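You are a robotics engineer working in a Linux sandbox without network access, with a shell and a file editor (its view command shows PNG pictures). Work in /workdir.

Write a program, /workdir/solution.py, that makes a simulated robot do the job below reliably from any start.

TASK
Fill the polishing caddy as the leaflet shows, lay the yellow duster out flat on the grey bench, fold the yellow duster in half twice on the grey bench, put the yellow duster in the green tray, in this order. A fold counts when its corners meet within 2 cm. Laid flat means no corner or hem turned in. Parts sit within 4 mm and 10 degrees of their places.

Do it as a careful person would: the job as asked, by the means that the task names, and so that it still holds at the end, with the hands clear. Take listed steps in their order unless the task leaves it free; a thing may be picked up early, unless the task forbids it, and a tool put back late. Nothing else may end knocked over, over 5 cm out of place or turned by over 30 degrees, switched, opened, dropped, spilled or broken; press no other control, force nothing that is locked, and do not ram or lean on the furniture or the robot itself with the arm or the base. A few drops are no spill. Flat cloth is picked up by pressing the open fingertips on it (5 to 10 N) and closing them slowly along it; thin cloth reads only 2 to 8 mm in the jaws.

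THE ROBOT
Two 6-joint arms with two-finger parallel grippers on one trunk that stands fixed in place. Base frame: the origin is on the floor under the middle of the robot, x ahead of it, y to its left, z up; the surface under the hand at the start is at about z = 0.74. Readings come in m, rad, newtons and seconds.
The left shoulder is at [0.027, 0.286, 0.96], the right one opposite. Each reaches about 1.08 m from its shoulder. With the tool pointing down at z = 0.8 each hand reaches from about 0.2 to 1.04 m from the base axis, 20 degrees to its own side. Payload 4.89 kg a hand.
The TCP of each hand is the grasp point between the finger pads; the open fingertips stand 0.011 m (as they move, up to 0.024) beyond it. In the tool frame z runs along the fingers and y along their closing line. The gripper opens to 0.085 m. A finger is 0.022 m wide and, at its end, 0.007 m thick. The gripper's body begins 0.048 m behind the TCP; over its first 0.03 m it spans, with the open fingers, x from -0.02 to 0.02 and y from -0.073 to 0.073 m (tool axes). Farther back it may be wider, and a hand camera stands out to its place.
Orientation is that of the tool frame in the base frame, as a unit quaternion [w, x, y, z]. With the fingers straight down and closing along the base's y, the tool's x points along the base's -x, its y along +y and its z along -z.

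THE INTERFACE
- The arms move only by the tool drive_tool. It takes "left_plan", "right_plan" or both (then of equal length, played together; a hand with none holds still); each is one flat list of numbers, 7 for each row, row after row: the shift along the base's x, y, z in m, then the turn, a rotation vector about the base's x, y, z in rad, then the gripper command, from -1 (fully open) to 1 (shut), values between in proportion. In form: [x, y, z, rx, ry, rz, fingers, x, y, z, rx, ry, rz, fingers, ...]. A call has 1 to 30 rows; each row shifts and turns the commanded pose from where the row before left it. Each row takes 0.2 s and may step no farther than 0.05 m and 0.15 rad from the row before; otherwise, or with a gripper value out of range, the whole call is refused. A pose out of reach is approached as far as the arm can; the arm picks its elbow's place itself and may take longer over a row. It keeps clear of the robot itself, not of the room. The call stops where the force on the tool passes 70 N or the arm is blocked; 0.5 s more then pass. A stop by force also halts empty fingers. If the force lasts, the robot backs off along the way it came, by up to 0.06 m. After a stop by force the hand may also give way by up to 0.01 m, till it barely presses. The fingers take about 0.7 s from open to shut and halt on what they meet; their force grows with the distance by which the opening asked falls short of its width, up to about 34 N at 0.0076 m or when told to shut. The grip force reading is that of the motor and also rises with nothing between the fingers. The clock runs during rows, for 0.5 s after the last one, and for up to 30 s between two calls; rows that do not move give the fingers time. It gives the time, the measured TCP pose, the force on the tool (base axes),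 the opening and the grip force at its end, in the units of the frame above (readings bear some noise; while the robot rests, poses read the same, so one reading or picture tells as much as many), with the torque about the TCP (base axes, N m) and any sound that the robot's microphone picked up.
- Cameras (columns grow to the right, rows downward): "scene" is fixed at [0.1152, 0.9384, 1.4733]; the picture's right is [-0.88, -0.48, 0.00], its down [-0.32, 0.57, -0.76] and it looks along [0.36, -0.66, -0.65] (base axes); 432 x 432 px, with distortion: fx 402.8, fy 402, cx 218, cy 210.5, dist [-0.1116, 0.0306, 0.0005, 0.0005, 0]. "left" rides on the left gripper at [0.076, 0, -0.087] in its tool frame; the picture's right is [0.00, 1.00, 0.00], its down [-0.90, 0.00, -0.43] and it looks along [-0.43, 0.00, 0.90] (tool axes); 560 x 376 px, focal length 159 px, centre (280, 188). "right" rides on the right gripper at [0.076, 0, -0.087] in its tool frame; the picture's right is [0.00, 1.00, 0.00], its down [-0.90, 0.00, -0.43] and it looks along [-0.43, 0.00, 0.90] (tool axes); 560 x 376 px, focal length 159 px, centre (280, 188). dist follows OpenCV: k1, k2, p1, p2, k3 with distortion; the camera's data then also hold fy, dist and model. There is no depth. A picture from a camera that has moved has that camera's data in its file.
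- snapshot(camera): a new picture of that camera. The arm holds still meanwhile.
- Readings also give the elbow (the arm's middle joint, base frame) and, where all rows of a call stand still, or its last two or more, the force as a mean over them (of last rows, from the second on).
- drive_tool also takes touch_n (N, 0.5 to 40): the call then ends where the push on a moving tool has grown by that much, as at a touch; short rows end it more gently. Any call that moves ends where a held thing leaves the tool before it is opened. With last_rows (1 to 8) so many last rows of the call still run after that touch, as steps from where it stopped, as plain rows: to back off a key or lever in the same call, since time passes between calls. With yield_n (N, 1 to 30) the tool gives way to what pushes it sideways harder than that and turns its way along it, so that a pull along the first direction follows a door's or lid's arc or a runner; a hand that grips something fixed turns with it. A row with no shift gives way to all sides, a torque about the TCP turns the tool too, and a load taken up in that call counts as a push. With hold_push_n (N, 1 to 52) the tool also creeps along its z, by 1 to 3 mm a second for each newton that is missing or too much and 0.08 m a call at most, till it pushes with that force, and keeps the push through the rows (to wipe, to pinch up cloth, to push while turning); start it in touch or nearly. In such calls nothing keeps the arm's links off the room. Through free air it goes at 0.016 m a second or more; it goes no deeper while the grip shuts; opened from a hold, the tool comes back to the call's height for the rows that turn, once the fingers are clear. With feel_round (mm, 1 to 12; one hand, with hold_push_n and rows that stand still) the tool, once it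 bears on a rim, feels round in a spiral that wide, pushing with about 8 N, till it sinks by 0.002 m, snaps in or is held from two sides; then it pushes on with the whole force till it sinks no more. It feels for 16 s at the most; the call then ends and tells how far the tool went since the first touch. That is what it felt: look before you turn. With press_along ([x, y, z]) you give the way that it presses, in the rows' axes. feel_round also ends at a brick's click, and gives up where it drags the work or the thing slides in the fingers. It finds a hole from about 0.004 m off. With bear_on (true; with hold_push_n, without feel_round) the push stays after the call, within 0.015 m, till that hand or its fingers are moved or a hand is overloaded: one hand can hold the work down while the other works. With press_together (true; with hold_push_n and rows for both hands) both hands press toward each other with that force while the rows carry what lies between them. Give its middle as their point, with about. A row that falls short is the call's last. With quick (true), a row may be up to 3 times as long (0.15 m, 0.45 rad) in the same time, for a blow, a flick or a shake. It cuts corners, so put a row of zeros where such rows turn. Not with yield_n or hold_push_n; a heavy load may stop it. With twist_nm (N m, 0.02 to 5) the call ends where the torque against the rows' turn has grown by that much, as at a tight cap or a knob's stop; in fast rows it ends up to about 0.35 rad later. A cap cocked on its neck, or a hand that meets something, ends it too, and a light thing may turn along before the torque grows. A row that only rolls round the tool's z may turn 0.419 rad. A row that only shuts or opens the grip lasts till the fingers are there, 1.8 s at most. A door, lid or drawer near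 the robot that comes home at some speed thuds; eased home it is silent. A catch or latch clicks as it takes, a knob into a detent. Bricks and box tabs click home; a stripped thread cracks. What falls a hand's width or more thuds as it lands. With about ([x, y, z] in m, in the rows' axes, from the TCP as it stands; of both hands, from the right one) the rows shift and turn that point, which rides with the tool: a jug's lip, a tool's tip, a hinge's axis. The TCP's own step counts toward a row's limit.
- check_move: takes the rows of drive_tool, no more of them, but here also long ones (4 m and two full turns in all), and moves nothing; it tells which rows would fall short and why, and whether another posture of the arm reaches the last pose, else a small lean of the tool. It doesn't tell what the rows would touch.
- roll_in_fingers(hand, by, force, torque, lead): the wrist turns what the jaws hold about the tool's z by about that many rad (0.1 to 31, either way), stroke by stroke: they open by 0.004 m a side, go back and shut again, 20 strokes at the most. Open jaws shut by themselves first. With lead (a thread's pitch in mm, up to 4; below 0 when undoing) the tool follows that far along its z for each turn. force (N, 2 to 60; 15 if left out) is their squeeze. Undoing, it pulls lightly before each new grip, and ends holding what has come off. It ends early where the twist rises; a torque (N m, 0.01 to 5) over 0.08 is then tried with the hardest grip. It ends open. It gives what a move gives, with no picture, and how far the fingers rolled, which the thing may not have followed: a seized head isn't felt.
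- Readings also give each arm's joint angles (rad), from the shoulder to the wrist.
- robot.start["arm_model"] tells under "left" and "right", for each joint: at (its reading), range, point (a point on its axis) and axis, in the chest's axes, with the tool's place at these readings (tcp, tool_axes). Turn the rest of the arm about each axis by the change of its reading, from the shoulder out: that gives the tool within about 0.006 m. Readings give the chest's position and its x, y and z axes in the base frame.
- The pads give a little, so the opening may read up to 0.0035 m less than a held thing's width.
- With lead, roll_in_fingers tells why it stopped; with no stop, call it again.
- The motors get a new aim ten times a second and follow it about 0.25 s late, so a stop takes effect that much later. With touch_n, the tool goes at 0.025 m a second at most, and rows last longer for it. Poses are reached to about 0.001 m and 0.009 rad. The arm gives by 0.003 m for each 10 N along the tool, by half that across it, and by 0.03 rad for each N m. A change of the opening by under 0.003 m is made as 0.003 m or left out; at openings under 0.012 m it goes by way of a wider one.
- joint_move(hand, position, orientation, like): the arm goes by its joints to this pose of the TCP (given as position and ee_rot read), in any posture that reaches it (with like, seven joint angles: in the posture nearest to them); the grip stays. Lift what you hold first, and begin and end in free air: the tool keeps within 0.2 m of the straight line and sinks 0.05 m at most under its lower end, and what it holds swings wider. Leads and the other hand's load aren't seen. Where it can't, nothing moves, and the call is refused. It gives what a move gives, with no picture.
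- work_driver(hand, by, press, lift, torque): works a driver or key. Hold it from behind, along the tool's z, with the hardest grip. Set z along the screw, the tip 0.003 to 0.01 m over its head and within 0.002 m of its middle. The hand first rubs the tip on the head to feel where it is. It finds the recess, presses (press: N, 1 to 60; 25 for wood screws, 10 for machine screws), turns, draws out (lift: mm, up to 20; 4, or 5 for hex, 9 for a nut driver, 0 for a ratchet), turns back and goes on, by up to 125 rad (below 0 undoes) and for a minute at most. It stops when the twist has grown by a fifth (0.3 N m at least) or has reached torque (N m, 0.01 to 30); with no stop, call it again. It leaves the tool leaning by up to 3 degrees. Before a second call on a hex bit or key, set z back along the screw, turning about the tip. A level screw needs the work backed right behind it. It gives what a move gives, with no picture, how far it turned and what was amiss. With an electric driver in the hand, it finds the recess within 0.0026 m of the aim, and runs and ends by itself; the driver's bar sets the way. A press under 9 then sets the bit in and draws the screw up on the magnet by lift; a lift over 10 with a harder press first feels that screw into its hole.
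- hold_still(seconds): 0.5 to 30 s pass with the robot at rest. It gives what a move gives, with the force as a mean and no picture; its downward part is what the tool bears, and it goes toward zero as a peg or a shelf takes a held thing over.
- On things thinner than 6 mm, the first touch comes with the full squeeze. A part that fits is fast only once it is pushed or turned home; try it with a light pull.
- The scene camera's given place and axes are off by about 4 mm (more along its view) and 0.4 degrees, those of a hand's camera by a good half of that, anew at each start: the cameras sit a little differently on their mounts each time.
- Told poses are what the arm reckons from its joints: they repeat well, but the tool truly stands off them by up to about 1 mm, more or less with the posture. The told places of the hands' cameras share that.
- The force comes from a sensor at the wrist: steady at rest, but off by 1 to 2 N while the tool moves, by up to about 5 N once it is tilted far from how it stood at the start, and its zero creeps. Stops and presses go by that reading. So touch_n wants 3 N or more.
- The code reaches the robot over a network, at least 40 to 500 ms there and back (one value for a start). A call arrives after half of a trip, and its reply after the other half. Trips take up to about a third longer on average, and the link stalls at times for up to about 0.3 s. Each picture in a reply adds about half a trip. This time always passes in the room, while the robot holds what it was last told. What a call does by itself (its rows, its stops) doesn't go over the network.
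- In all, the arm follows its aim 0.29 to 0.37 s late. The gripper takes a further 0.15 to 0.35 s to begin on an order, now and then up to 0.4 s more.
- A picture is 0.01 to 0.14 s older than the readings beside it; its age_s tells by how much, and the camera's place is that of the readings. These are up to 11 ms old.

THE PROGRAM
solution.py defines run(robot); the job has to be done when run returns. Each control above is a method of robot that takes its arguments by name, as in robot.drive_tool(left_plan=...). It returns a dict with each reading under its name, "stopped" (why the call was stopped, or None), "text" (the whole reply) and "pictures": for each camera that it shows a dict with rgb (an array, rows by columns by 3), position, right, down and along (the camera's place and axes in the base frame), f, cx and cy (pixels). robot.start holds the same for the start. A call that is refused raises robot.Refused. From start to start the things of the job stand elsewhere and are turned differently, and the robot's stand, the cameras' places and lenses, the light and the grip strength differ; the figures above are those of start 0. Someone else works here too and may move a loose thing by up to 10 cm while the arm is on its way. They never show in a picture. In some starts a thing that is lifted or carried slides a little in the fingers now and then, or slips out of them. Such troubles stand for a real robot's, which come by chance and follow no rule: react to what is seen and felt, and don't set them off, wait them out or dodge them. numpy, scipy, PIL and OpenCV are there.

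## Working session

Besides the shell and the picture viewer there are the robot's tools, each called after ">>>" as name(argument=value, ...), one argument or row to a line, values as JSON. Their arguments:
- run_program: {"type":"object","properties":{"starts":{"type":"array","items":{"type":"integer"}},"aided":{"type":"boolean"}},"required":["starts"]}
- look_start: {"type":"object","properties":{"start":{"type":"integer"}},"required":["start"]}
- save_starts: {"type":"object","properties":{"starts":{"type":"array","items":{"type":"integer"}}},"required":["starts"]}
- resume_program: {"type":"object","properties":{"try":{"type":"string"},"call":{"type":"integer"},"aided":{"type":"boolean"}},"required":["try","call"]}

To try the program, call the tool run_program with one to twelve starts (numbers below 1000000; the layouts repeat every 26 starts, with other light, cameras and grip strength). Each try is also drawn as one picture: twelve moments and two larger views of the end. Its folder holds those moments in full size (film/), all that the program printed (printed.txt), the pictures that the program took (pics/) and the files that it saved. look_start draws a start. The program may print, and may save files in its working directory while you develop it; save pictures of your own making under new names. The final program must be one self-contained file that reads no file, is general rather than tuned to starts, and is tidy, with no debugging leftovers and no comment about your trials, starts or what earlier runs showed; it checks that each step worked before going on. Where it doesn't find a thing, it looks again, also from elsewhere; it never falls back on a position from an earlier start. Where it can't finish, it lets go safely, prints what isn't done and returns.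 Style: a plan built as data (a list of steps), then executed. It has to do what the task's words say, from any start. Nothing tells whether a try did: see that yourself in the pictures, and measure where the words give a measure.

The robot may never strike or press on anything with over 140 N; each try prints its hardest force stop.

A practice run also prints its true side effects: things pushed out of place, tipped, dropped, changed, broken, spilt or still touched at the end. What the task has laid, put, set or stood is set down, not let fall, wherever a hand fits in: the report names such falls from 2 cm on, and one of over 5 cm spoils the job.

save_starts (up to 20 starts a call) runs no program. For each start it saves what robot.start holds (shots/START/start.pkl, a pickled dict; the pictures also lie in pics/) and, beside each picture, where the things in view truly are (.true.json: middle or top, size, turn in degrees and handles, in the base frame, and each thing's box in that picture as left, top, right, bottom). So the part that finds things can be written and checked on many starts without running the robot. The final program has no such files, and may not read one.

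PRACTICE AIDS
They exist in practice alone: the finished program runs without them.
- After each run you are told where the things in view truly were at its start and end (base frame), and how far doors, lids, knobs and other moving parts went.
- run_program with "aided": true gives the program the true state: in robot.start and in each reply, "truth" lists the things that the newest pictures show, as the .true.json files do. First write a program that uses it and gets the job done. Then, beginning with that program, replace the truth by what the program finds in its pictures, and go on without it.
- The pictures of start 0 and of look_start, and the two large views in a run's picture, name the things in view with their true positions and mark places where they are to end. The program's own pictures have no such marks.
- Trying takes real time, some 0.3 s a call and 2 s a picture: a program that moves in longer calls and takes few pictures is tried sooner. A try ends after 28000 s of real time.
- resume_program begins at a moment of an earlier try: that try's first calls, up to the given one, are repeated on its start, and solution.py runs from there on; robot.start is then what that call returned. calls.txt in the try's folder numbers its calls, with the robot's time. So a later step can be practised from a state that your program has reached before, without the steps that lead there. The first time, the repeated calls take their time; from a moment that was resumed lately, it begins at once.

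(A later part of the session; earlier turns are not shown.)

```bash
cd /workdir && cat src/p3_duster.py
```

```text
SIDE = 0.318
CLOTH_Z = 0.742
SHUT_Z = 0.766
TRAY_SIDE = 0.23
TRAY_Z = 0.762
LEFTWARD = {"left": 1, "right": -1}
AHEAD, LEFT = np.eye(2)


def closing_along(way, usual=-0.95):
    """Fingers down and closing along a level direction, turned as near to the usual yaw as that allows."""
    return tool(usual + wrap(bearing(way) - math.pi / 2 - usual, math.pi))


def leaning(axes, way, lean):
    """The same axes with the wrist leaning toward a level direction."""
    return turn(np.cross(UP, at(way, 0)), lean) @ axes


class Outline:
    """The duster as seen from above: its edge, a point every millimetre, and the rectangle round it."""

    def __init__(self, grid, mask):
        contour = max(cv2.findContours(mask, cv2.RETR_EXTERNAL, cv2.CHAIN_APPROX_NONE)[0], key=cv2.contourArea)
        edge = ndimage.gaussian_filter1d(grid.place(contour[:, 0, ::-1]), 1.5, axis=0, mode="wrap")
        run = np.r_[0, np.linalg.norm(np.diff(edge, axis=0), axis=1).cumsum()]
        self.edge = np.array([np.interp(np.arange(0, run[-1], 0.001), run, values) for values in edge.T]).T
        self.share = cv2.contourArea(contour) * grid.cell ** 2 / SIDE ** 2
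        inside = ndimage.distance_transform_edt(cv2.drawContours(np.zeros_like(mask), [contour], 0, 1, -1))
        self.core = grid.place(np.unravel_index(inside.argmax(), inside.shape))
        centre, size, degrees = cv2.minAreaRect(np.float32(self.edge * 1000))
        yaw = wrap(math.radians(degrees), math.pi / 2)
        swapped = round((math.radians(degrees) - yaw) / (math.pi / 2)) % 2
        self.box = Box(np.array(centre) / 1000, yaw, np.array(size[::-1] if swapped else size) / 1000)

    def tip(self, way, reach=40):
        """The point that stands out most in a direction, and the two directions in which the edge leaves it."""
        index = np.argmax(self.edge @ way)
        arms = [unit(self.edge[(index + step) % len(self.edge)] - self.edge[index]) for step in (-reach, reach)]
        return self.edge[index], *sorted(arms, key=lambda arm: arm @ way)

    def far_hem(self):
        """The far corners, if the duster lies well open with a straight hem between them."""
        hem = {h: self.tip(AHEAD + LEFT * LEFTWARD[h])[0] for h in HANDS}
        chord = hem["left"] - hem["right"]
        bulge = ((self.edge - hem["left"]) @ heading(bearing(chord) - math.pi / 2)).max()
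        if self.share > 0.57 and 0.24 < np.linalg.norm(chord) < 0.34 and unit(chord)[1] > 0.88 and bulge < 0.022:
            return hem

    def fits(self, size, short, long, blunt):
        """Whether it is a rectangle of this size, within the given slack for its sides and its corners."""
        gaps = np.linalg.norm(self.edge - self.box.corners()[:, None], axis=-1).min(1)
        excess = self.box.size - size
        return bool(np.all((excess > -np.array(short)) & (excess < long)) and gaps.max() < blunt)


class DusterWork:
    """Lays the duster flat between the board and the tray, folds it and puts it in the tray."""

    def __init__(self, arms, layout):
        self.arms, self.layout = arms, layout
        self.origin = self.tray_home = None

    def spot(self, ahead, left):
        """A place on the bench, from the middle of the working space's front edge."""
        return self.origin + (ahead, left)

    def stand_by(self, hand):
        self.arms.rise(hand, 0.95)
        self.arms.move(hand, (at(self.spot(0.05, 0.4 * LEFTWARD[hand]), 1.0), DOWN, FULL_GAP))

    def find_tray(self):
        """The rim of the tray."""
        arms = self.arms
        arms.rise("left", 0.95)
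        for aside in (0.6, 0.75, 0.45):
            spot = self.layout.board.centre + (-0.02, aside)
            for z, reach, yaws in ((1.05, 0.35, np.arange(-45, 45, 3.0)), (1.0, 0.2, np.arange(-45, 45, 0.75))):
                view = arms.look_down_on("left", spot, z, gap=FULL_GAP)
                grid = Grid(spot - reach, spot + reach, reach / 180)
                green = view.sample(view.match("green"), grid.points(TRAY_Z))
                tray, fit = find_box(grid, green, (TRAY_SIDE, TRAY_SIDE), np.radians(yaws))
                spot = tray.centre
                if fit < 0.25:
                    break
            else:
                return tray
        raise Trouble("the tray was not found")

    def slide_tray(self, tray, goal):
        """Slides the tray over the bench by its near wall."""
        arms = self.arms
        wall = (0.0015 - TRAY_SIDE / 2, 0)
        z = TRAY_Z - 0.011 + tip_reach(0)
        arms.move("left", (at(tray.place(wall), 0.9), tool(tray.yaw - math.pi / 2), 0.022), (at(tray.place(wall), z + 0.02),))
        arms.go("left", (at(tray.place(wall), z),), touch_n=4)
        arms.go("left", (None, None, 0.0), (None,))
        held = arms.gap("left") > 0.0008 and arms.place("left")[2] < z + 0.004
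        if held:
            steps = [Box(tray.centre + share * (goal.centre - tray.centre), tray.yaw + share * (goal.yaw - tray.yaw), tray.size)
                     for share in (0.25, 0.5, 0.75, 1)]
            arms.go("left", *[(at(box.place(wall), z), tool(box.yaw - math.pi / 2)) for box in steps], step=0.02, spin=0.08)
        arms.open("left", gap=0.022)
        arms.rise("left", 0.95)
        return held

    def find_space(self):
        """Finds the bench's front edge beside the board, where the working space begins."""
        corners = self.layout.board.corners()
        spot = np.array([corners[:, 0].min(), corners[:, 1].max() + 0.185])
        view = self.arms.look_down_on("left", spot, 1.0, gap=FULL_GAP)
        grid = Grid(spot - (0.14, 0.17), spot + (0.1, 0.17), 0.001)
        beyond = view.sample(view.match("floor") - view.match("bench"), grid.points(BENCH_Z)).mean(1).cumsum()
        if beyond.max() < 5:
            raise Trouble("the bench's edge was not found")
        self.origin = np.array([grid.xy[beyond.argmax(), 0, 0], spot[1]])

    def make_room(self):
        """Slides the tray aside where the working space is too narrow for the flat duster."""
        self.arms.rise("right", 0.95)
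        self.arms.move("right", (PARKED["right"], DOWN, FULL_GAP))
        self.find_space()
        for _ in range(5):
            tray = self.find_tray()
            if tray.corners()[:, 1].min() > self.origin[1] + 0.195:
                return
            if self.slide_tray(tray, Box(self.spot(0.15, 0.24 + TRAY_SIDE / 2), 0, tray.size)):
                self.tray_home = self.tray_home or tray
        raise Trouble("there is no room for the duster")

    def return_tray(self):
        for _ in range(5):
            if self.tray_home is None:
                return
            tray = self.find_tray()
            if np.linalg.norm(tray.corners() - self.tray_home.corners(), axis=1).max() < 0.015:
                self.tray_home = None
            else:
                self.slide_tray(tray, self.tray_home)
        raise Trouble("the tray is not back in its place")

    def outline_in(self, view, low, high):
        grid = Grid(np.maximum(low, self.spot(0.002, -9)), high, 0.001)
        mask = np.uint8(view.sample(view.match("duster"), grid.points(CLOTH_Z)) > 0.5)
        return Outline(grid, mask) if mask.sum() > 2000 else None

    def outline(self, hand="left", places=((0.135, 0, 1.03), (0.17, 0.3, 1.1), (0.17, -0.2, 1.1))):
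        """The duster from above, looked for from each place in turn."""
        self.arms.rise(hand, 0.95)
        for ahead, left, z in places:
            view = self.arms.look_down_on(hand, self.spot(ahead, left), z, gap=FULL_GAP)
            shape = self.outline_in(view, self.spot(0, left - 0.42), self.spot(ahead + 0.24, left + 0.42))
            if shape:
                return shape
        raise Trouble("the duster was not found")

    def pinch(self, spots, gap):
        """Presses the open fingertips on the cloth and shuts them along it; spots hold a place and axes for each hand."""
        arms = self.arms
        arms.travel({h: [(at(xy, 0.88), axes, gap), (at(xy, 0.756 + tip_reach(gap)),)] for h, (xy, axes) in spots.items()})
        arms.follow({h: [(at(xy, BENCH_Z + 0.005),)] for h, (xy, _) in spots.items()}, touch_n=4)
        closing = [(None, None, opening) for opening in np.linspace(gap, 0, math.ceil(gap / 0.015) + 1)]
        arms.follow({h: [(None,), (None,), *closing, (None,)] for h in spots}, hold_push_n=7)
        return self.tighten(*spots)

    def tighten(self, *hands):
        """Lifts the shut fingers a little; those that halted on the loose cloth with little force are shut anew."""
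        arms = self.arms
        eased = {h: 0.004 * (arms.state[h + "_grasp_force"] < 16) for h in hands}
        arms.follow({h: [(arms.place(h) + 0.003 * UP,), (arms.place(h) + 0.005 * UP, None, eased[h]),
                         (arms.place(h) + 0.003 * UP, None, 0.0), (None,), (None,), (arms.place(h) + 0.014 * UP,), (None,)]
                     for h in hands})
        return self.holds(*hands)

    def holds(self, *hands):
        return all(self.arms.asked[h] == 0 and self.arms.gap(h) > 0.0012 for h in hands)

    def carry(self, paths):
        self.arms.travel(paths, step=0.03)
        if not self.holds(*paths):
            raise Trouble("the duster slipped out of the fingers")

    def release(self, *hands, gap=0.04):
        """Opens the fingers and draws them straight back."""
        arms = self.arms
        arms.open(*hands, gap=gap)
        back = {h: arms.place(h) - 0.04 * arms.axes(h)[:, 2] for h in hands}
        arms.follow({h: [(back[h],), (at(back[h], 0.9), tool(yaw_of(arms.axes(h))))] for h in hands}, step=0.03)

    def let_go(self):
        """Lays the duster down well within the bench if a hand still has it, and raises both hands."""
        arms = self.arms
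        holding = [h for h in HANDS if self.holds(h)]
        for hand in HANDS:
            if hand not in holding:
                arms.open(hand, gap=0.04)
                self.stand_by(hand)
        if holding:
            middle = np.mean([arms.place(h)[:2] for h in holding], axis=0)
            spots = ((middle, 0.98), (self.spot(0.22, 0), 1.05), (self.spot(0.2, 0), 0.9), (self.spot(0.13, 0), 0.79))
            arms.follow({h: [(at(arms.place(h)[:2] - middle + xy, z),) for xy, z in spots] for h in holding}, step=0.03)
            self.release(*holding)
        for hand in holding[::-1]:
            self.stand_by(hand)

    def hanging_length(self, yaw):
        """Turns the left hand, and gives how far the duster then seems to hang from it in the right hand's picture."""
        self.carry({"left": [(None, tool(yaw))] + [(None,)] * 3})
        view = self.arms.look("right")
        aside, depth = np.meshgrid(np.arange(-0.14, 0.14, 0.002), np.arange(0.1, 0.5, 0.002))
        points = self.arms.place("left") + np.dstack([aside, 0 * aside, -depth])
        yellow = view.sample(view.match("duster in shade"), points) > 0.8
        labels, count = ndimage.label(yellow)
        if not count:
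            raise Trouble("the duster does not hang from the hand")
        return depth[labels == np.bincount(labels[yellow]).argmax()].max() - tip_reach(0)

    def trail(self):
        """Draws the duster out to the left from the left hand, its lowest corner turned to the rear so that it lies free."""
        arms, start = self.arms, self.spot(0.15, -0.1)
        self.carry({"left": [(at(arms.place("left"), 1.05),), (at(start, 1.24),)]})
        arms.move("right", (at(start, 1.02) + (-0.06, -0.3, 0), tool(math.pi / 2, 1.1)))
        seeming, yaw = max((self.hanging_length(yaw), yaw) for yaw in np.linspace(-2.5, 2.5, 5))
        length = seeming - 0.02
        run = np.clip(length - 0.05, 0.05, 0.2)
        profile = ((0, 0.06), (0, 0.025), (0, 0.025), (0.1, -0.03), (0.1 + run, -0.03 - 0.9 * run))
        self.carry({"left": [(at(start + LEFT * left, SHUT_Z + length + rise), tool(yaw)) for left, rise in profile]})
        return length

    def take_tip(self, hand, way=None):
        """Pinches the corner that trails farthest in a direction, or else the one that stands out most."""
        other = self.arms.place("left" if hand == "right" else "right")[:2]
        for gap, inset in ((0.04, 0.006), (0.05, 0.012), (0.065, 0.016)):
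            shape = self.outline(hand, [(0.135, -0.14, 0.98)]) if hand == "right" else self.outline()
            if way is None:
                inland = shape.edge[shape.edge[:, 0] > self.origin[0] + 0.03]
                way = unit(max([shape.core + 0.001 * AHEAD, *inland] - shape.core, key=np.linalg.norm))
            tip, along, across = shape.tip(way)
            inward = unit(across - along * (across @ along))
            width = (gap / 2 + inset) * math.tan(min(math.acos(np.clip(along @ across, -1, 1)), 1.3))
            spot = tip + along * (gap / 2 + inset) + inward * min(0.008 + inset, width / 2)
            if np.linalg.norm(spot - other) < 0.16:
                raise Trouble("the corner lies too near the other hand")
            if self.pinch({hand: (spot, closing_along(along, -0.95 * LEFTWARD[hand]))}, gap):
                return
            self.release(hand)
        raise Trouble("the corner could not be pinched")

    def spread(self, end, depth=None):
        """Lifts the duster in both hands, draws it taut and lays it on the bench toward the robot."""
        arms = self.arms
        yaws = {h: math.pi / 2 * (1 if h == "right" and yaw_of(arms.axes(h)) > -0.8 else -1) for h in HANDS}

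        def abreast(span, *steps):
            return {h: [(at(self.spot(ahead, 0) + heading(angle) * LEFTWARD[h] * span / 2, z),
                         leaning(leaning(tool(yaws[h]), LEFT * LEFTWARD[h], 0.2), -AHEAD, 1.3 * max(ahead, 0)))
                        for ahead, z, angle in steps] for h in HANDS}

        apart, level = arms.place("left") - arms.place("right"), math.pi / 2
        self.carry(abreast(np.linalg.norm(apart) - 0.008, (0.16, 0.93, bearing(apart)),
                           (0.18, 1.0, (bearing(apart) + level) / 2), (0.2, 1.09, level)))
        arms.follow(abreast(0.43, (0.2, 1.09, level)), touch_n=3.5)
        span = np.linalg.norm(arms.place("left") - arms.place("right")) - 0.008
        top = SHUT_Z + 0.015 + (depth or min(0.305, SIDE ** 2 / (span + 0.05) - 0.01))
        profile = ((0.2, 1.09), (0.31, 1.09), (0.31, top), (0.31, top), (0.21, top - 0.055),
                   (end, max(0.775, top - 0.265 + end)), (end, 0.775))
        self.carry(abreast(span, *((ahead, z, level) for ahead, z in profile)))
        return span

    def uncover_hem(self):
        """Passes the duster from corner to corner until it lies with a whole hem free."""
        self.take_tip("left")
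        for _ in range(4):
            if self.trail() < 0.25:
                self.release("left")
                self.stand_by("right")
                self.take_tip("left", -LEFT)
                continue
            self.take_tip("right", -LEFT)
            for _ in range(3):
                self.spread(0.035)
                self.release("left")
                if self.outline().far_hem():
                    self.release("right")
                    self.stand_by("right")
                    return
                self.take_tip("left", AHEAD)
            self.release("right")
            self.stand_by("right")
        raise Trouble("no hem came free")

    def hem_spots(self, hem, inward, sideways):
        """A spot inside each corner of the far hem, and the direction from that hem into the cloth."""
        along = unit(hem["left"] - hem["right"])
        into = np.array([-along[1], along[0]])
        return {h: hem[h] + into * inward - along * LEFTWARD[h] * sideways for h in HANDS}, into

    def shake_out(self, hem):
        """Lays the duster down by its far corners, which then unfold over the bench's edge, and wipes it back up."""
        arms = self.arms
        spots, into = self.hem_spots(hem, 0.028, 0.014)
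        if not self.pinch({h: (spots[h], closing_along(into, -math.pi / 2)) for h in HANDS}, 0.045):
            raise Trouble("the corners could not be pinched")
        self.spread(-0.03, SIDE - 0.048)
        self.release(*HANDS, gap=0.045)
        self.stand_by("right")
        hem = self.outline().far_hem()
        if hem:
            spots, _ = self.hem_spots(hem, 0.022, 0.03)
            span = np.linalg.norm(spots["left"] - spots["right"])
            arms.travel({h: [(at(spots[h], 0.88), DOWN, 0.03), (at(spots[h], 0.772),)] for h in HANDS})
            arms.follow({h: [(at(spots[h], 0.755),)] for h in HANDS}, touch_n=3)
            ends = {h: at(self.spot(SIDE - 0.01, LEFTWARD[h] * span / 2), arms.place(h)[2]) for h in HANDS}
            arms.follow({h: [(None,), (None,), (ends[h],)] for h in HANDS}, step=0.015, hold_push_n=4)
            self.release(*HANDS, gap=0.03)
            self.stand_by("right")

    def is_flat(self, shape):
        """Whether the duster shows as a whole square, and each corner from close above as a sharp one."""
        if not shape.fits(SIDE, 0.01, 0.012, 0.016):
            return False
        for corner in shape.box.corners():
            view = self.arms.look_down_on("left", corner, 0.88, -math.pi / 2)
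            near = self.outline_in(view, corner - 0.07, corner + 0.07)
            if not near or np.dot(*near.tip(corner - shape.box.centre, 15)[1:]) < -0.4:
                return False
        return True

    def lay_flat(self):
        for _ in range(12):
            try:
                shape = self.outline()
                if self.is_flat(shape):
                    return
                if shape.far_hem():
                    self.shake_out(shape.far_hem())
                else:
                    self.uncover_hem()
            except Trouble as trouble:
                print(f"duster: {trouble}; trying again")
                self.let_go()
        raise Trouble("the duster does not lie flat")

    def fold(self, spots, across, gap, starts, way):
        """Pinches a ridge, lifts it till both halves hang together, and draws them down on the bench at a low slope."""
        axes = closing_along(across)
        if not self.pinch({h: (xy, axes) for h, xy in spots.items()}, gap):
            raise Trouble("the duster could not be pinched")
        touch = CLOTH_Z + SIDE / 2 + 0.02 - 0.27 * gap
        hover = (0, touch + 0.018, 0.2)
        profile = [hover] * 4 + [(0.05, touch - 0.024, 0.2), (0.12, touch - 0.034, 0.3), (0.22, 0.785, 0.6), (0.245, 0.773, 0.6)]
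        self.carry({h: [(at(xy, 0.86),), (at((xy + starts[h]) / 2, touch + 0.02),)]
                    + [(at(starts[h] + way * run, z), leaning(closing_along(way), way, lean)) for run, z, lean in profile]
                    for h, xy in spots.items()})
        self.release(*spots, gap=0.022)
        self.stand_by("right")
        return self.outline()

    def fold_once(self):
        box = self.outline().box
        half = box.size[1] / 2 - 0.014
        spots = {h: box.place((0, LEFTWARD[h] * half)) for h in HANDS}
        starts = {h: self.spot(0.305, LEFTWARD[h] * (half - 0.002)) for h in HANDS}
        if not self.fold(spots, box.axes[0], 0.045, starts, -AHEAD).fits((SIDE / 2, SIDE), 0.008, (0.009, 0.012), 0.014):
            raise Trouble("the first fold is not even")

    def fold_again(self):
        box = self.outline().box
        spots, starts = {"left": box.place((0.005, -0.0015))}, {"left": self.spot(0.14, -0.165)}
        if not self.fold(spots, box.axes[1], FULL_GAP, starts, LEFT).fits(SIDE / 2, 0.008, 0.011, 0.014):
            raise Trouble("the second fold is not even")

    def scoop(self, box, lean, gap=0.045):
        """Slides the lower finger of the leaning left hand under the last fold, and grips that."""
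        arms, way = self.arms, box.axes[1]
        axes = leaning(closing_along(way), way, lean)
        toe = axes[:, 2] * tip_reach(gap) - axes[:, 1] * np.sign(axes[2, 1]) * (gap / 2 + 0.007)
        before, under = (box.place((0.005, box.size[1] / 2 + beyond)) for beyond in (0.012, -0.016))
        arms.move("left", (at(before, 0.85) - toe, axes, gap), (at(before, BENCH_Z + 0.01) - toe,))
        arms.go("left", (at(before, BENCH_Z - 0.01) - toe,), touch_n=3)
        arms.go("left", (at(under - toe[:2], arms.place("left")[2] + 0.0005),), step=0.012)
        arms.go("left", (None, None, 0.0), (None,))
        return self.tighten("left")

    def put_in_tray(self):
        """Draws the folded duster over the rim into the tray, so low that its layers stay on each other."""
        arms, lean = self.arms, 0.6
        for _ in range(3):
            tray = self.find_tray()
            if self.scoop(self.outline().box, lean):
                break
            self.release("left")
        else:
            raise Trouble("the folded duster could not be gripped")
        axes = leaning(closing_along(tray.axes[1]), tray.axes[1], lean)
        profile = ((-0.115, 0.825), (-0.02, 0.81), (0.04, 0.785), (0.073, 0.777))
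        self.carry({"left": [(at(arms.place("left"), 0.81),)] + [(at(tray.place((0.008, run)), z), axes) for run, z in profile]})
        self.release("left", gap=0.022)
        self.check_tray()

    def check_tray(self):
        tray = self.find_tray()
        shape = self.outline_in(self.arms.look("left"), tray.centre - 0.25, tray.centre + 0.25)
        if not shape or tray.outside(shape.edge).max() > 0:
            raise Trouble("the duster is not in the tray")
        if not shape.fits(SIDE / 2, 0.008, 0.019, 0.02):
            raise Trouble("the duster has not stayed folded")
```

```bash
cd /workdir && cat src/p2_caddy.py src/p4_plan.py
```

```text
HOVER_Z = 0.9
PARKED = {"left": (0.5, 0.5, 1.05), "right": (0.45, -0.42, 1.05)}


class CaddyWork:
    """Finds the parts, stands up those that have toppled, and puts each into its pocket."""

    def __init__(self, arms):
        self.arms, self.layout = arms, Layout()
        self.seated, self.doubted = set(), set()
        self.overview = None

    def find_caddy(self):
        """Finds the board and the caddy, and learns from the empty pockets how the hands' cameras sit."""
        arms, layout = self.arms, self.layout
        for spot in ((0.58, -0.13), (0.58, 0.1), (0.58, -0.35), (0.68, -0.13)):
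            arms.move("left", (PARKED["left"], DOWN, FULL_GAP))
            view = arms.look_down_on("right", np.array(spot), 1.1, gap=FULL_GAP)
            if layout.find_board(view) and layout.find_caddy(view) and self.calibrate("right") and self.calibrate("left"):
                return
        raise Trouble("the caddy was not found")

    def calibrate(self, hand):
        arms, layout = self.arms, self.layout
        reach = layout.caddy.centre - SHOULDERS[hand]
        spot = SHOULDERS[hand] + unit(reach) * min(np.linalg.norm(reach), 0.81)
        arms.mount[hand] = np.zeros(6)
        views = [arms.look_down_on(hand, spot, z, yaw)
                 for yaw, z in ((-1.57, 0.98), (-1.57, HOVER_Z), (0, HOVER_Z), (1.57, HOVER_Z), (1.57, 0.98))]
        arms.move(hand, (PARKED[hand] if hand == "left" else at(spot - (0.2, 0.3), 1.05), DOWN))
        mount, caddy, sights = find_mount(views, layout.caddy)
        if sights >= 12:
            arms.mount[hand] = mount
            layout.caddy = caddy if hand == "right" else layout.caddy
        return sights >= 12

    def survey(self, wide=False):
        """Looks over the board from three sides and finds every part."""
        layout = self.layout
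        self.arms.rise("right", HOVER_Z)
        side, back, far = (0.22, -0.06, 0.3) if wide else (0.13, -0.12, 0.2)
        views = [self.arms.look_down_on("right", layout.board.centre + offset, z, gap=FULL_GAP)
                 for offset, z in (((-0.04, 0), 1.07), ((back, side), 1.0), ((back, -side), 1.0))]
        self.overview = views[0]
        layout.find_board(views[0])
        layout.find_caddy(views[0])
        layout.poses = {part: self.home(part) for part in self.seated}
        for part in PLAINEST_FIRST:
            if part not in self.seated:
                pose = layout.search(part, views, layout.board.centre + [(-0.23, -0.4), (far, 0.36)])
                if pose.fit > 0.1:
                    layout.poses[part] = pose

    def examine(self, pose):
        """The pose of a part from close by: from above, and from both ends if it lies."""
        way = 0.5 * math.pi if pose.standing() else bearing(pose.axis)
        spots = [pose.centre[:2] + heading(way) * step for step in (-0.14, 0, 0.14)]
        views = [self.arms.look_down_on("right", spot, HOVER_Z, wrap(way + math.pi / 2, math.pi), FULL_GAP)
                 for spot in spots if np.linalg.norm(spot - SHOULDERS["right"]) < 0.83]
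        seen = self.layout.search(pose.part, views, pose.centre[:2] + [(-0.03,), (0.03,)], 1.0) if views else pose
        if seen.fit < 0.05:
            raise Trouble("it is no longer where it was seen")
        return seen

    def home(self, part):
        return Pose(part, at(self.layout.caddy.place(part.pocket), POCKET_Z + part.height / 2))

    def obstacles(self, part):
        caddy = self.layout.caddy
        top = caddy.place(Grid(-caddy.size / 2, caddy.size / 2, 0.008).xy.reshape(-1, 2))
        others = [pose.points() for other, pose in self.layout.poses.items() if other is not part]
        return np.vstack([np.c_[top, np.full(len(top), CADDY_Z)], *others])

    def fill(self, part):
        """Works on a part until it is seen in its pocket."""
        wide = False
        for _ in range(12):
            self.survey(wide)
            wide = part not in self.layout.poses and not wide
            if part not in self.layout.poses:
                continue
            try:
                if self.advance(self.layout.poses[part]):
                    self.seated.add(part)
                    return
            except Trouble as trouble:
                print(f"{part.name}: {trouble}; trying again")
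                self.doubted.add(part)
                self.let_go(part)
        raise Trouble(f"the {part.name} is not in its pocket")

    def advance(self, pose):
        """Takes the next step that a part needs; True once it is seated."""
        part, layout = pose.part, self.layout
        if np.linalg.norm(pose.centre[:2] - self.home(part).centre[:2]) < 0.012 and self.is_seated(part):
            return True
        if part in self.doubted or pose.axis[2] < 0.96:
            pose = self.examine(pose)
        astride = 0.004 < layout.board.outside(pose.along(part.height)) < part.radius + 0.008
        if astride or pose.axis[2] < 0.96:
            self.shift(pose)
            return False
        gap = 2 * part.radius + 0.016
        yaw, room = self.roomiest_yaw(pose, gap)
        near = [p for other, p in layout.poses.items() if other not in (part, BRUSH, *self.seated)]
        if room < 0.002 and near:
            self.shift(min(near, key=lambda p: np.linalg.norm(p.along(p.part.height) - pose.centre - 0.06 * UP)))
            return False
        pocket = self.sight_pocket(part, HOVER_Z)
        self.insert(self.take(pose, yaw, gap), pocket)
        return self.is_seated(part)

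    def roomiest_yaw(self, pose, gap):
        """The turn of the hand that leaves most room round a standing part, and that room."""
        place = pose.centre + UP * (pose.part.grip - pose.part.height / 2 + tip_reach(2 * pose.part.radius))
        points = self.obstacles(pose.part)
        points = np.vstack([points[points[:, 2] > place[2] - 0.02], UP * 9])
        yaws = np.arange(-1.8, 2.4, 0.13)
        room = np.array([clearance(place, tool(yaw), hand_boxes(gap), points) for yaw in yaws])
        best = np.argmax(room.clip(None, 0.016) - 0.001 * np.abs(yaws - 1.57))
        return yaws[best], room[best]

    def carrying_height(self, pose, place, axes, goal, turned):
        """The lowest height of the TCP at which the hand can carry a part straight across."""
        load = (pose.points() - place) @ axes
        boxes = np.concatenate([hand_boxes(2 * pose.part.radius), [[load.min(0), load.max(0)]]])
        points = self.obstacles(pose.part)
        shares = np.linspace(0, 1, 25)
        steps = list(zip(place + np.outer(shares, goal - place), between(axes, turned, shares).as_matrix() @ axes))
        for z in np.arange(max(place[2], goal[2]) + 0.025, 0.96, 0.012):
            if all(clearance(at(p, z), a, boxes, points) > 0.012 and lowest(at(p, z), a, boxes) > BOARD_Z + 0.018
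                   for p, a in steps):
                return z
        return 0.96

    def grip(self, hand, part, place, gap):
        """Lowers the open hand round a part and shuts it."""
        arms = self.arms
        arms.move(hand, (at(place, arms.place(hand)[2]), None, gap), (place + 0.035 * UP,))
        if not arms.go(hand, (place,), touch_n=5):
            raise Trouble("the fingers met something")
        arms.go(hand, (None, None, 0.0), (None,))
        if abs(arms.gap(hand) - 2 * part.radius) > 0.005:
            arms.go(hand, (None, None, gap), (None,))
            raise Trouble("the fingers did not close on it")

    def take(self, pose, yaw, gap):
        """Grips a standing part by its top; gives its exact pose."""
        part = pose.part
        view = self.arms.look_down_on("right", pose.centre, HOVER_Z, yaw, gap)
        ground = float(self.layout.ground(pose.centre))
        if ground == CADDY_Z and pose.along(0)[2] < (CADDY_Z + POCKET_Z) / 2:
            ground = POCKET_Z
        centre, share = find_circle(view, pose.centre, part.rims + (0, ground), 0.007)
        if share < 0.45:
            raise Trouble("its outline is not clear")
        self.grip("right", part, at(centre, ground + part.grip + tip_reach(2 * part.radius)), gap)
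        return Pose(part, at(centre, ground + part.height / 2))

    def sight_pocket(self, part, z):
        for reach in (0.006, 0.012, 0.012):
            view = self.arms.look_down_on("right", self.layout.caddy.place(part.pocket), z, math.pi / 2)
            centre, share = find_pocket(view, self.layout.caddy, part, reach)
            if share > 0.7:
                return centre
            self.layout.find_caddy(self.arms.look_down_on("right", self.layout.board.centre, 1.07))
        raise Trouble("its pocket is not to be seen")

    def insert(self, pose, pocket):
        """Carries the part just gripped to its pocket, and lets go only when it has sunk in."""
        arms, part = self.arms, pose.part
        place, axes = arms.place("right"), arms.axes("right")
        foot = (pose.along(0) - place) @ axes * (1, 0, 1)
        gap = 2 * part.radius + 0.01
        turned = tool(self.roomiest_yaw(self.home(part), gap)[0])
        z = self.carrying_height(pose, place, axes, at(pocket, POCKET_Z + foot[2]), turned)

        def over(height):
            return (at(pocket, height) - arms.axes("right") @ foot,)

        def sunk():
            return CADDY_Z - (arms.place("right") + arms.axes("right") @ foot)[2] > 0.01

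        arms.move("right", (at(place, z),))
        for _ in range(2):
            arms.move("right", (at(pocket, z), turned), (at(pocket, min(z, CADDY_Z + 0.018 + foot[2])),))
            for height in (CADDY_Z + 0.005, POCKET_Z - 0.006):
                arms.go("right", over(height), touch_n=4)
            if not sunk() and arms.gap("right") > 0.01:
                arms.go("right", (None,), (None,), (None,), hold_push_n=8, feel_round=4)
            if sunk() or arms.gap("right") < 0.01:
                arms.go("right", (None, None, gap), (None,))
                arms.rise("right", HOVER_Z)
                return
            z = 0.875 + foot[2]
            arms.rise("right", z)
            pocket = self.sight_pocket(part, z)
        raise Trouble("it did not sink into its pocket")

    def is_seated(self, part):
        home = self.home(part)
        view = self.arms.look_down_on("right", home.centre, HOVER_Z, yaw_of(self.arms.axes("right")))
        centre, share = find_circle(view, home.centre, part.rims + (0, POCKET_Z), 0.008)
        signs = np.vstack([view.match(paint) for paint in part.paints])
        shown, area = part.support(view, signs, at(centre, home.centre[2])[None], UP, part.fine)
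        return share > 0.45 and shown[0] > 0.4 * area[0] and np.linalg.norm(centre - home.centre[:2]) < 0.006

    def free_spots(self, part, near, radius):
        """Level, empty spots on the board and beside it, the nearest first."""
        layout, view = self.layout, self.overview
        grid = Grid(layout.board.centre - (0.2, 0.36), layout.board.centre + (0.14, 0.28), 0.005)
        plain = view.sample(np.maximum(view.match("bench"), view.match("board")), grid.points(BOARD_Z))
        room = ndimage.distance_transform_edt(np.pad(cv2.blur(plain, (3, 3)) > 0.3, 1))[1:-1, 1:-1] * grid.cell
        spots = grid.xy[::4, ::4][room[::4, ::4] > radius + 0.018]
        apart = np.linalg.norm(spots[:, None] - self.obstacles(part)[::3, :2], axis=-1).min(1) > radius + 0.035
        edge = layout.board.outside(spots)
        spots = spots[apart & ((edge < -radius - 0.005) | (edge > radius + 0.025))]
        cost = (np.linalg.norm(spots - near[:2], axis=1) + 0.1 * (layout.board.outside(spots) > 0)
                + 2 * (layout.board.centre[0] - 0.1 - spots[:, 0]).clip(0))
        return spots[np.argsort(cost)]

    def holds(self, pose):
        """Ways to hold a part for moving it: (hand, its axes, the turns it may then make), the best first."""
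        if pose.standing():
            yield "right", tool(self.roomiest_yaw(pose, 2 * pose.part.radius + 0.026)[0]), [np.eye(3)]
            return
        way = bearing(pose.axis)
        hands = HANDS if pose.axis[1] > 0.3 and pose.centre[1] > -0.05 else ("right",)
        for hand, (yaw, pitch) in itertools.product(hands, ((way, -0.85), (way, -0.65), (wrap(way + math.pi), 0.65))):
            if abs(yaw) < 2.6:
                aims = sorted((0, 0.8, -0.8, 1.57, -1.57, 2.4, -2.4), key=lambda aim: abs(aim - yaw))
                yield hand, tool(yaw, pitch), [turn(UP, aim - yaw) @ upright_to(pose.axis).T for aim in aims]
        yield "right", tool(wrap(way, math.pi)), [turn(UP, wrap(-math.pi / 2 - way))]

    def shift(self, pose):
        """Sets a part down on a free spot: upright if the hand has room for that, else better placed for it."""
        part, arms, ground = pose.part, self.arms, self.layout.ground
        gap = min(2 * part.radius + 0.026, FULL_GAP)
        shut, opened = hand_boxes(2 * part.radius), hand_boxes(gap)
        points = self.obstacles(part)
        held = pose.along(part.height * 0.55)
        for hand, axes, turns in self.holds(pose):
            place = held - axes[:, 2] * (tip_reach(2 * part.radius) - 0.008)
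            raised = max(0, ground(held) + 0.002 - lowest(place, axes, shut))
            place = place + raised * UP
            approach = [(at(place, 0.95), axes), (place,)]
            if raised > 0.008 or clearance(place, axes, opened, points) < 0.002 or not arms.reaches({hand: approach}):
                continue
            radius = part.radius if (turns[0] @ pose.axis)[2] > 0.8 else max(part.radius, part.height / 2)
            for spot, spin in itertools.product(self.free_spots(part, held, radius)[:30], turns):
                turned, below = spin @ axes, ((pose.points() - pose.centre) @ spin[2]).min()
                goal = at(spot, ground(spot) - below) + spin @ (place - pose.centre)
                if (abs(yaw_of(turned)) < 2.6 and clearance(goal, turned, opened, points) > 0.012
                        and lowest(goal, turned, opened) > ground(spot) + 0.002):
                    z = self.carrying_height(pose, place, axes, goal, turned)
                    across = [(at(place, z),), (at(goal, z), turned), (goal + 0.02 * UP,)]
                    if arms.reaches({hand: approach + across + [(goal,)]}):
                        if hand == "left":
                            arms.move("right", (PARKED["right"], DOWN))
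                        arms.move(hand, (*approach[0], gap))
                        self.grip(hand, part, place, gap)
                        arms.move(hand, *across)
                        self.set_down(hand, goal[2], gap)
                        return
        raise Trouble("there is no room to move it")

    def set_down(self, hand, z, gap):
        arms = self.arms
        arms.go(hand, (at(arms.place(hand), z - 0.015),), touch_n=3)
        arms.go(hand, (None, None, gap), (None,))
        self.withdraw(hand)

    def withdraw(self, hand):
        self.arms.rise(hand, 0.95)
        self.arms.go(hand, (PARKED[hand] if hand == "left" else None, tool(yaw_of(self.arms.axes(hand))), FULL_GAP))

    def let_go(self, part):
        """Puts down whatever a hand still holds, and raises both hands."""
        arms = self.arms
        for hand in HANDS:
            if arms.asked[hand] == 0 and arms.gap(hand) > 0.01:
                arms.rise(hand, 0.95)
                spots = self.free_spots(part, arms.place(hand), 0.03)
                spot = spots[0] if len(spots) else self.layout.board.centre - (0, 0.22)
                arms.go(hand, (at(spot, 0.95),), (at(spot, 0.86),))
                self.set_down(hand, 0.77, min(2 * part.radius + 0.02, FULL_GAP))
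            self.withdraw(hand)


Step = collections.namedtuple("Step", "name action recover again")
LEAFLET_ORDER = (WOOL, TIN, CREAM, RED, BRUSH, OIL, POLISH)
FLAT = "lay the duster flat"
TRIES = 4


def plan(caddy, duster):
    """The job: each step checks its own result, and names the step from which to start again if that check fails."""
    return [
        Step("find the caddy", caddy.find_caddy, caddy.raise_hands, "find the caddy"),
        *(Step(f"put the {part.name} in the caddy", functools.partial(caddy.fill, part),
               functools.partial(caddy.let_go, part), None) for part in LEAFLET_ORDER),
        Step("check the caddy", caddy.check, caddy.raise_hands, None),
        Step("make room on the bench", duster.make_room, caddy.raise_hands, "make room on the bench"),
        Step(FLAT, duster.lay_flat, duster.let_go, FLAT),
        Step("fold the duster once", duster.fold_once, duster.let_go, FLAT),
        Step("fold the duster again", duster.fold_again, duster.let_go, FLAT),
        Step("put the duster in the tray", duster.put_in_tray, duster.let_go, FLAT),
        Step("slide the tray back", duster.return_tray, caddy.raise_hands, "slide the tray back"),
    ]
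```

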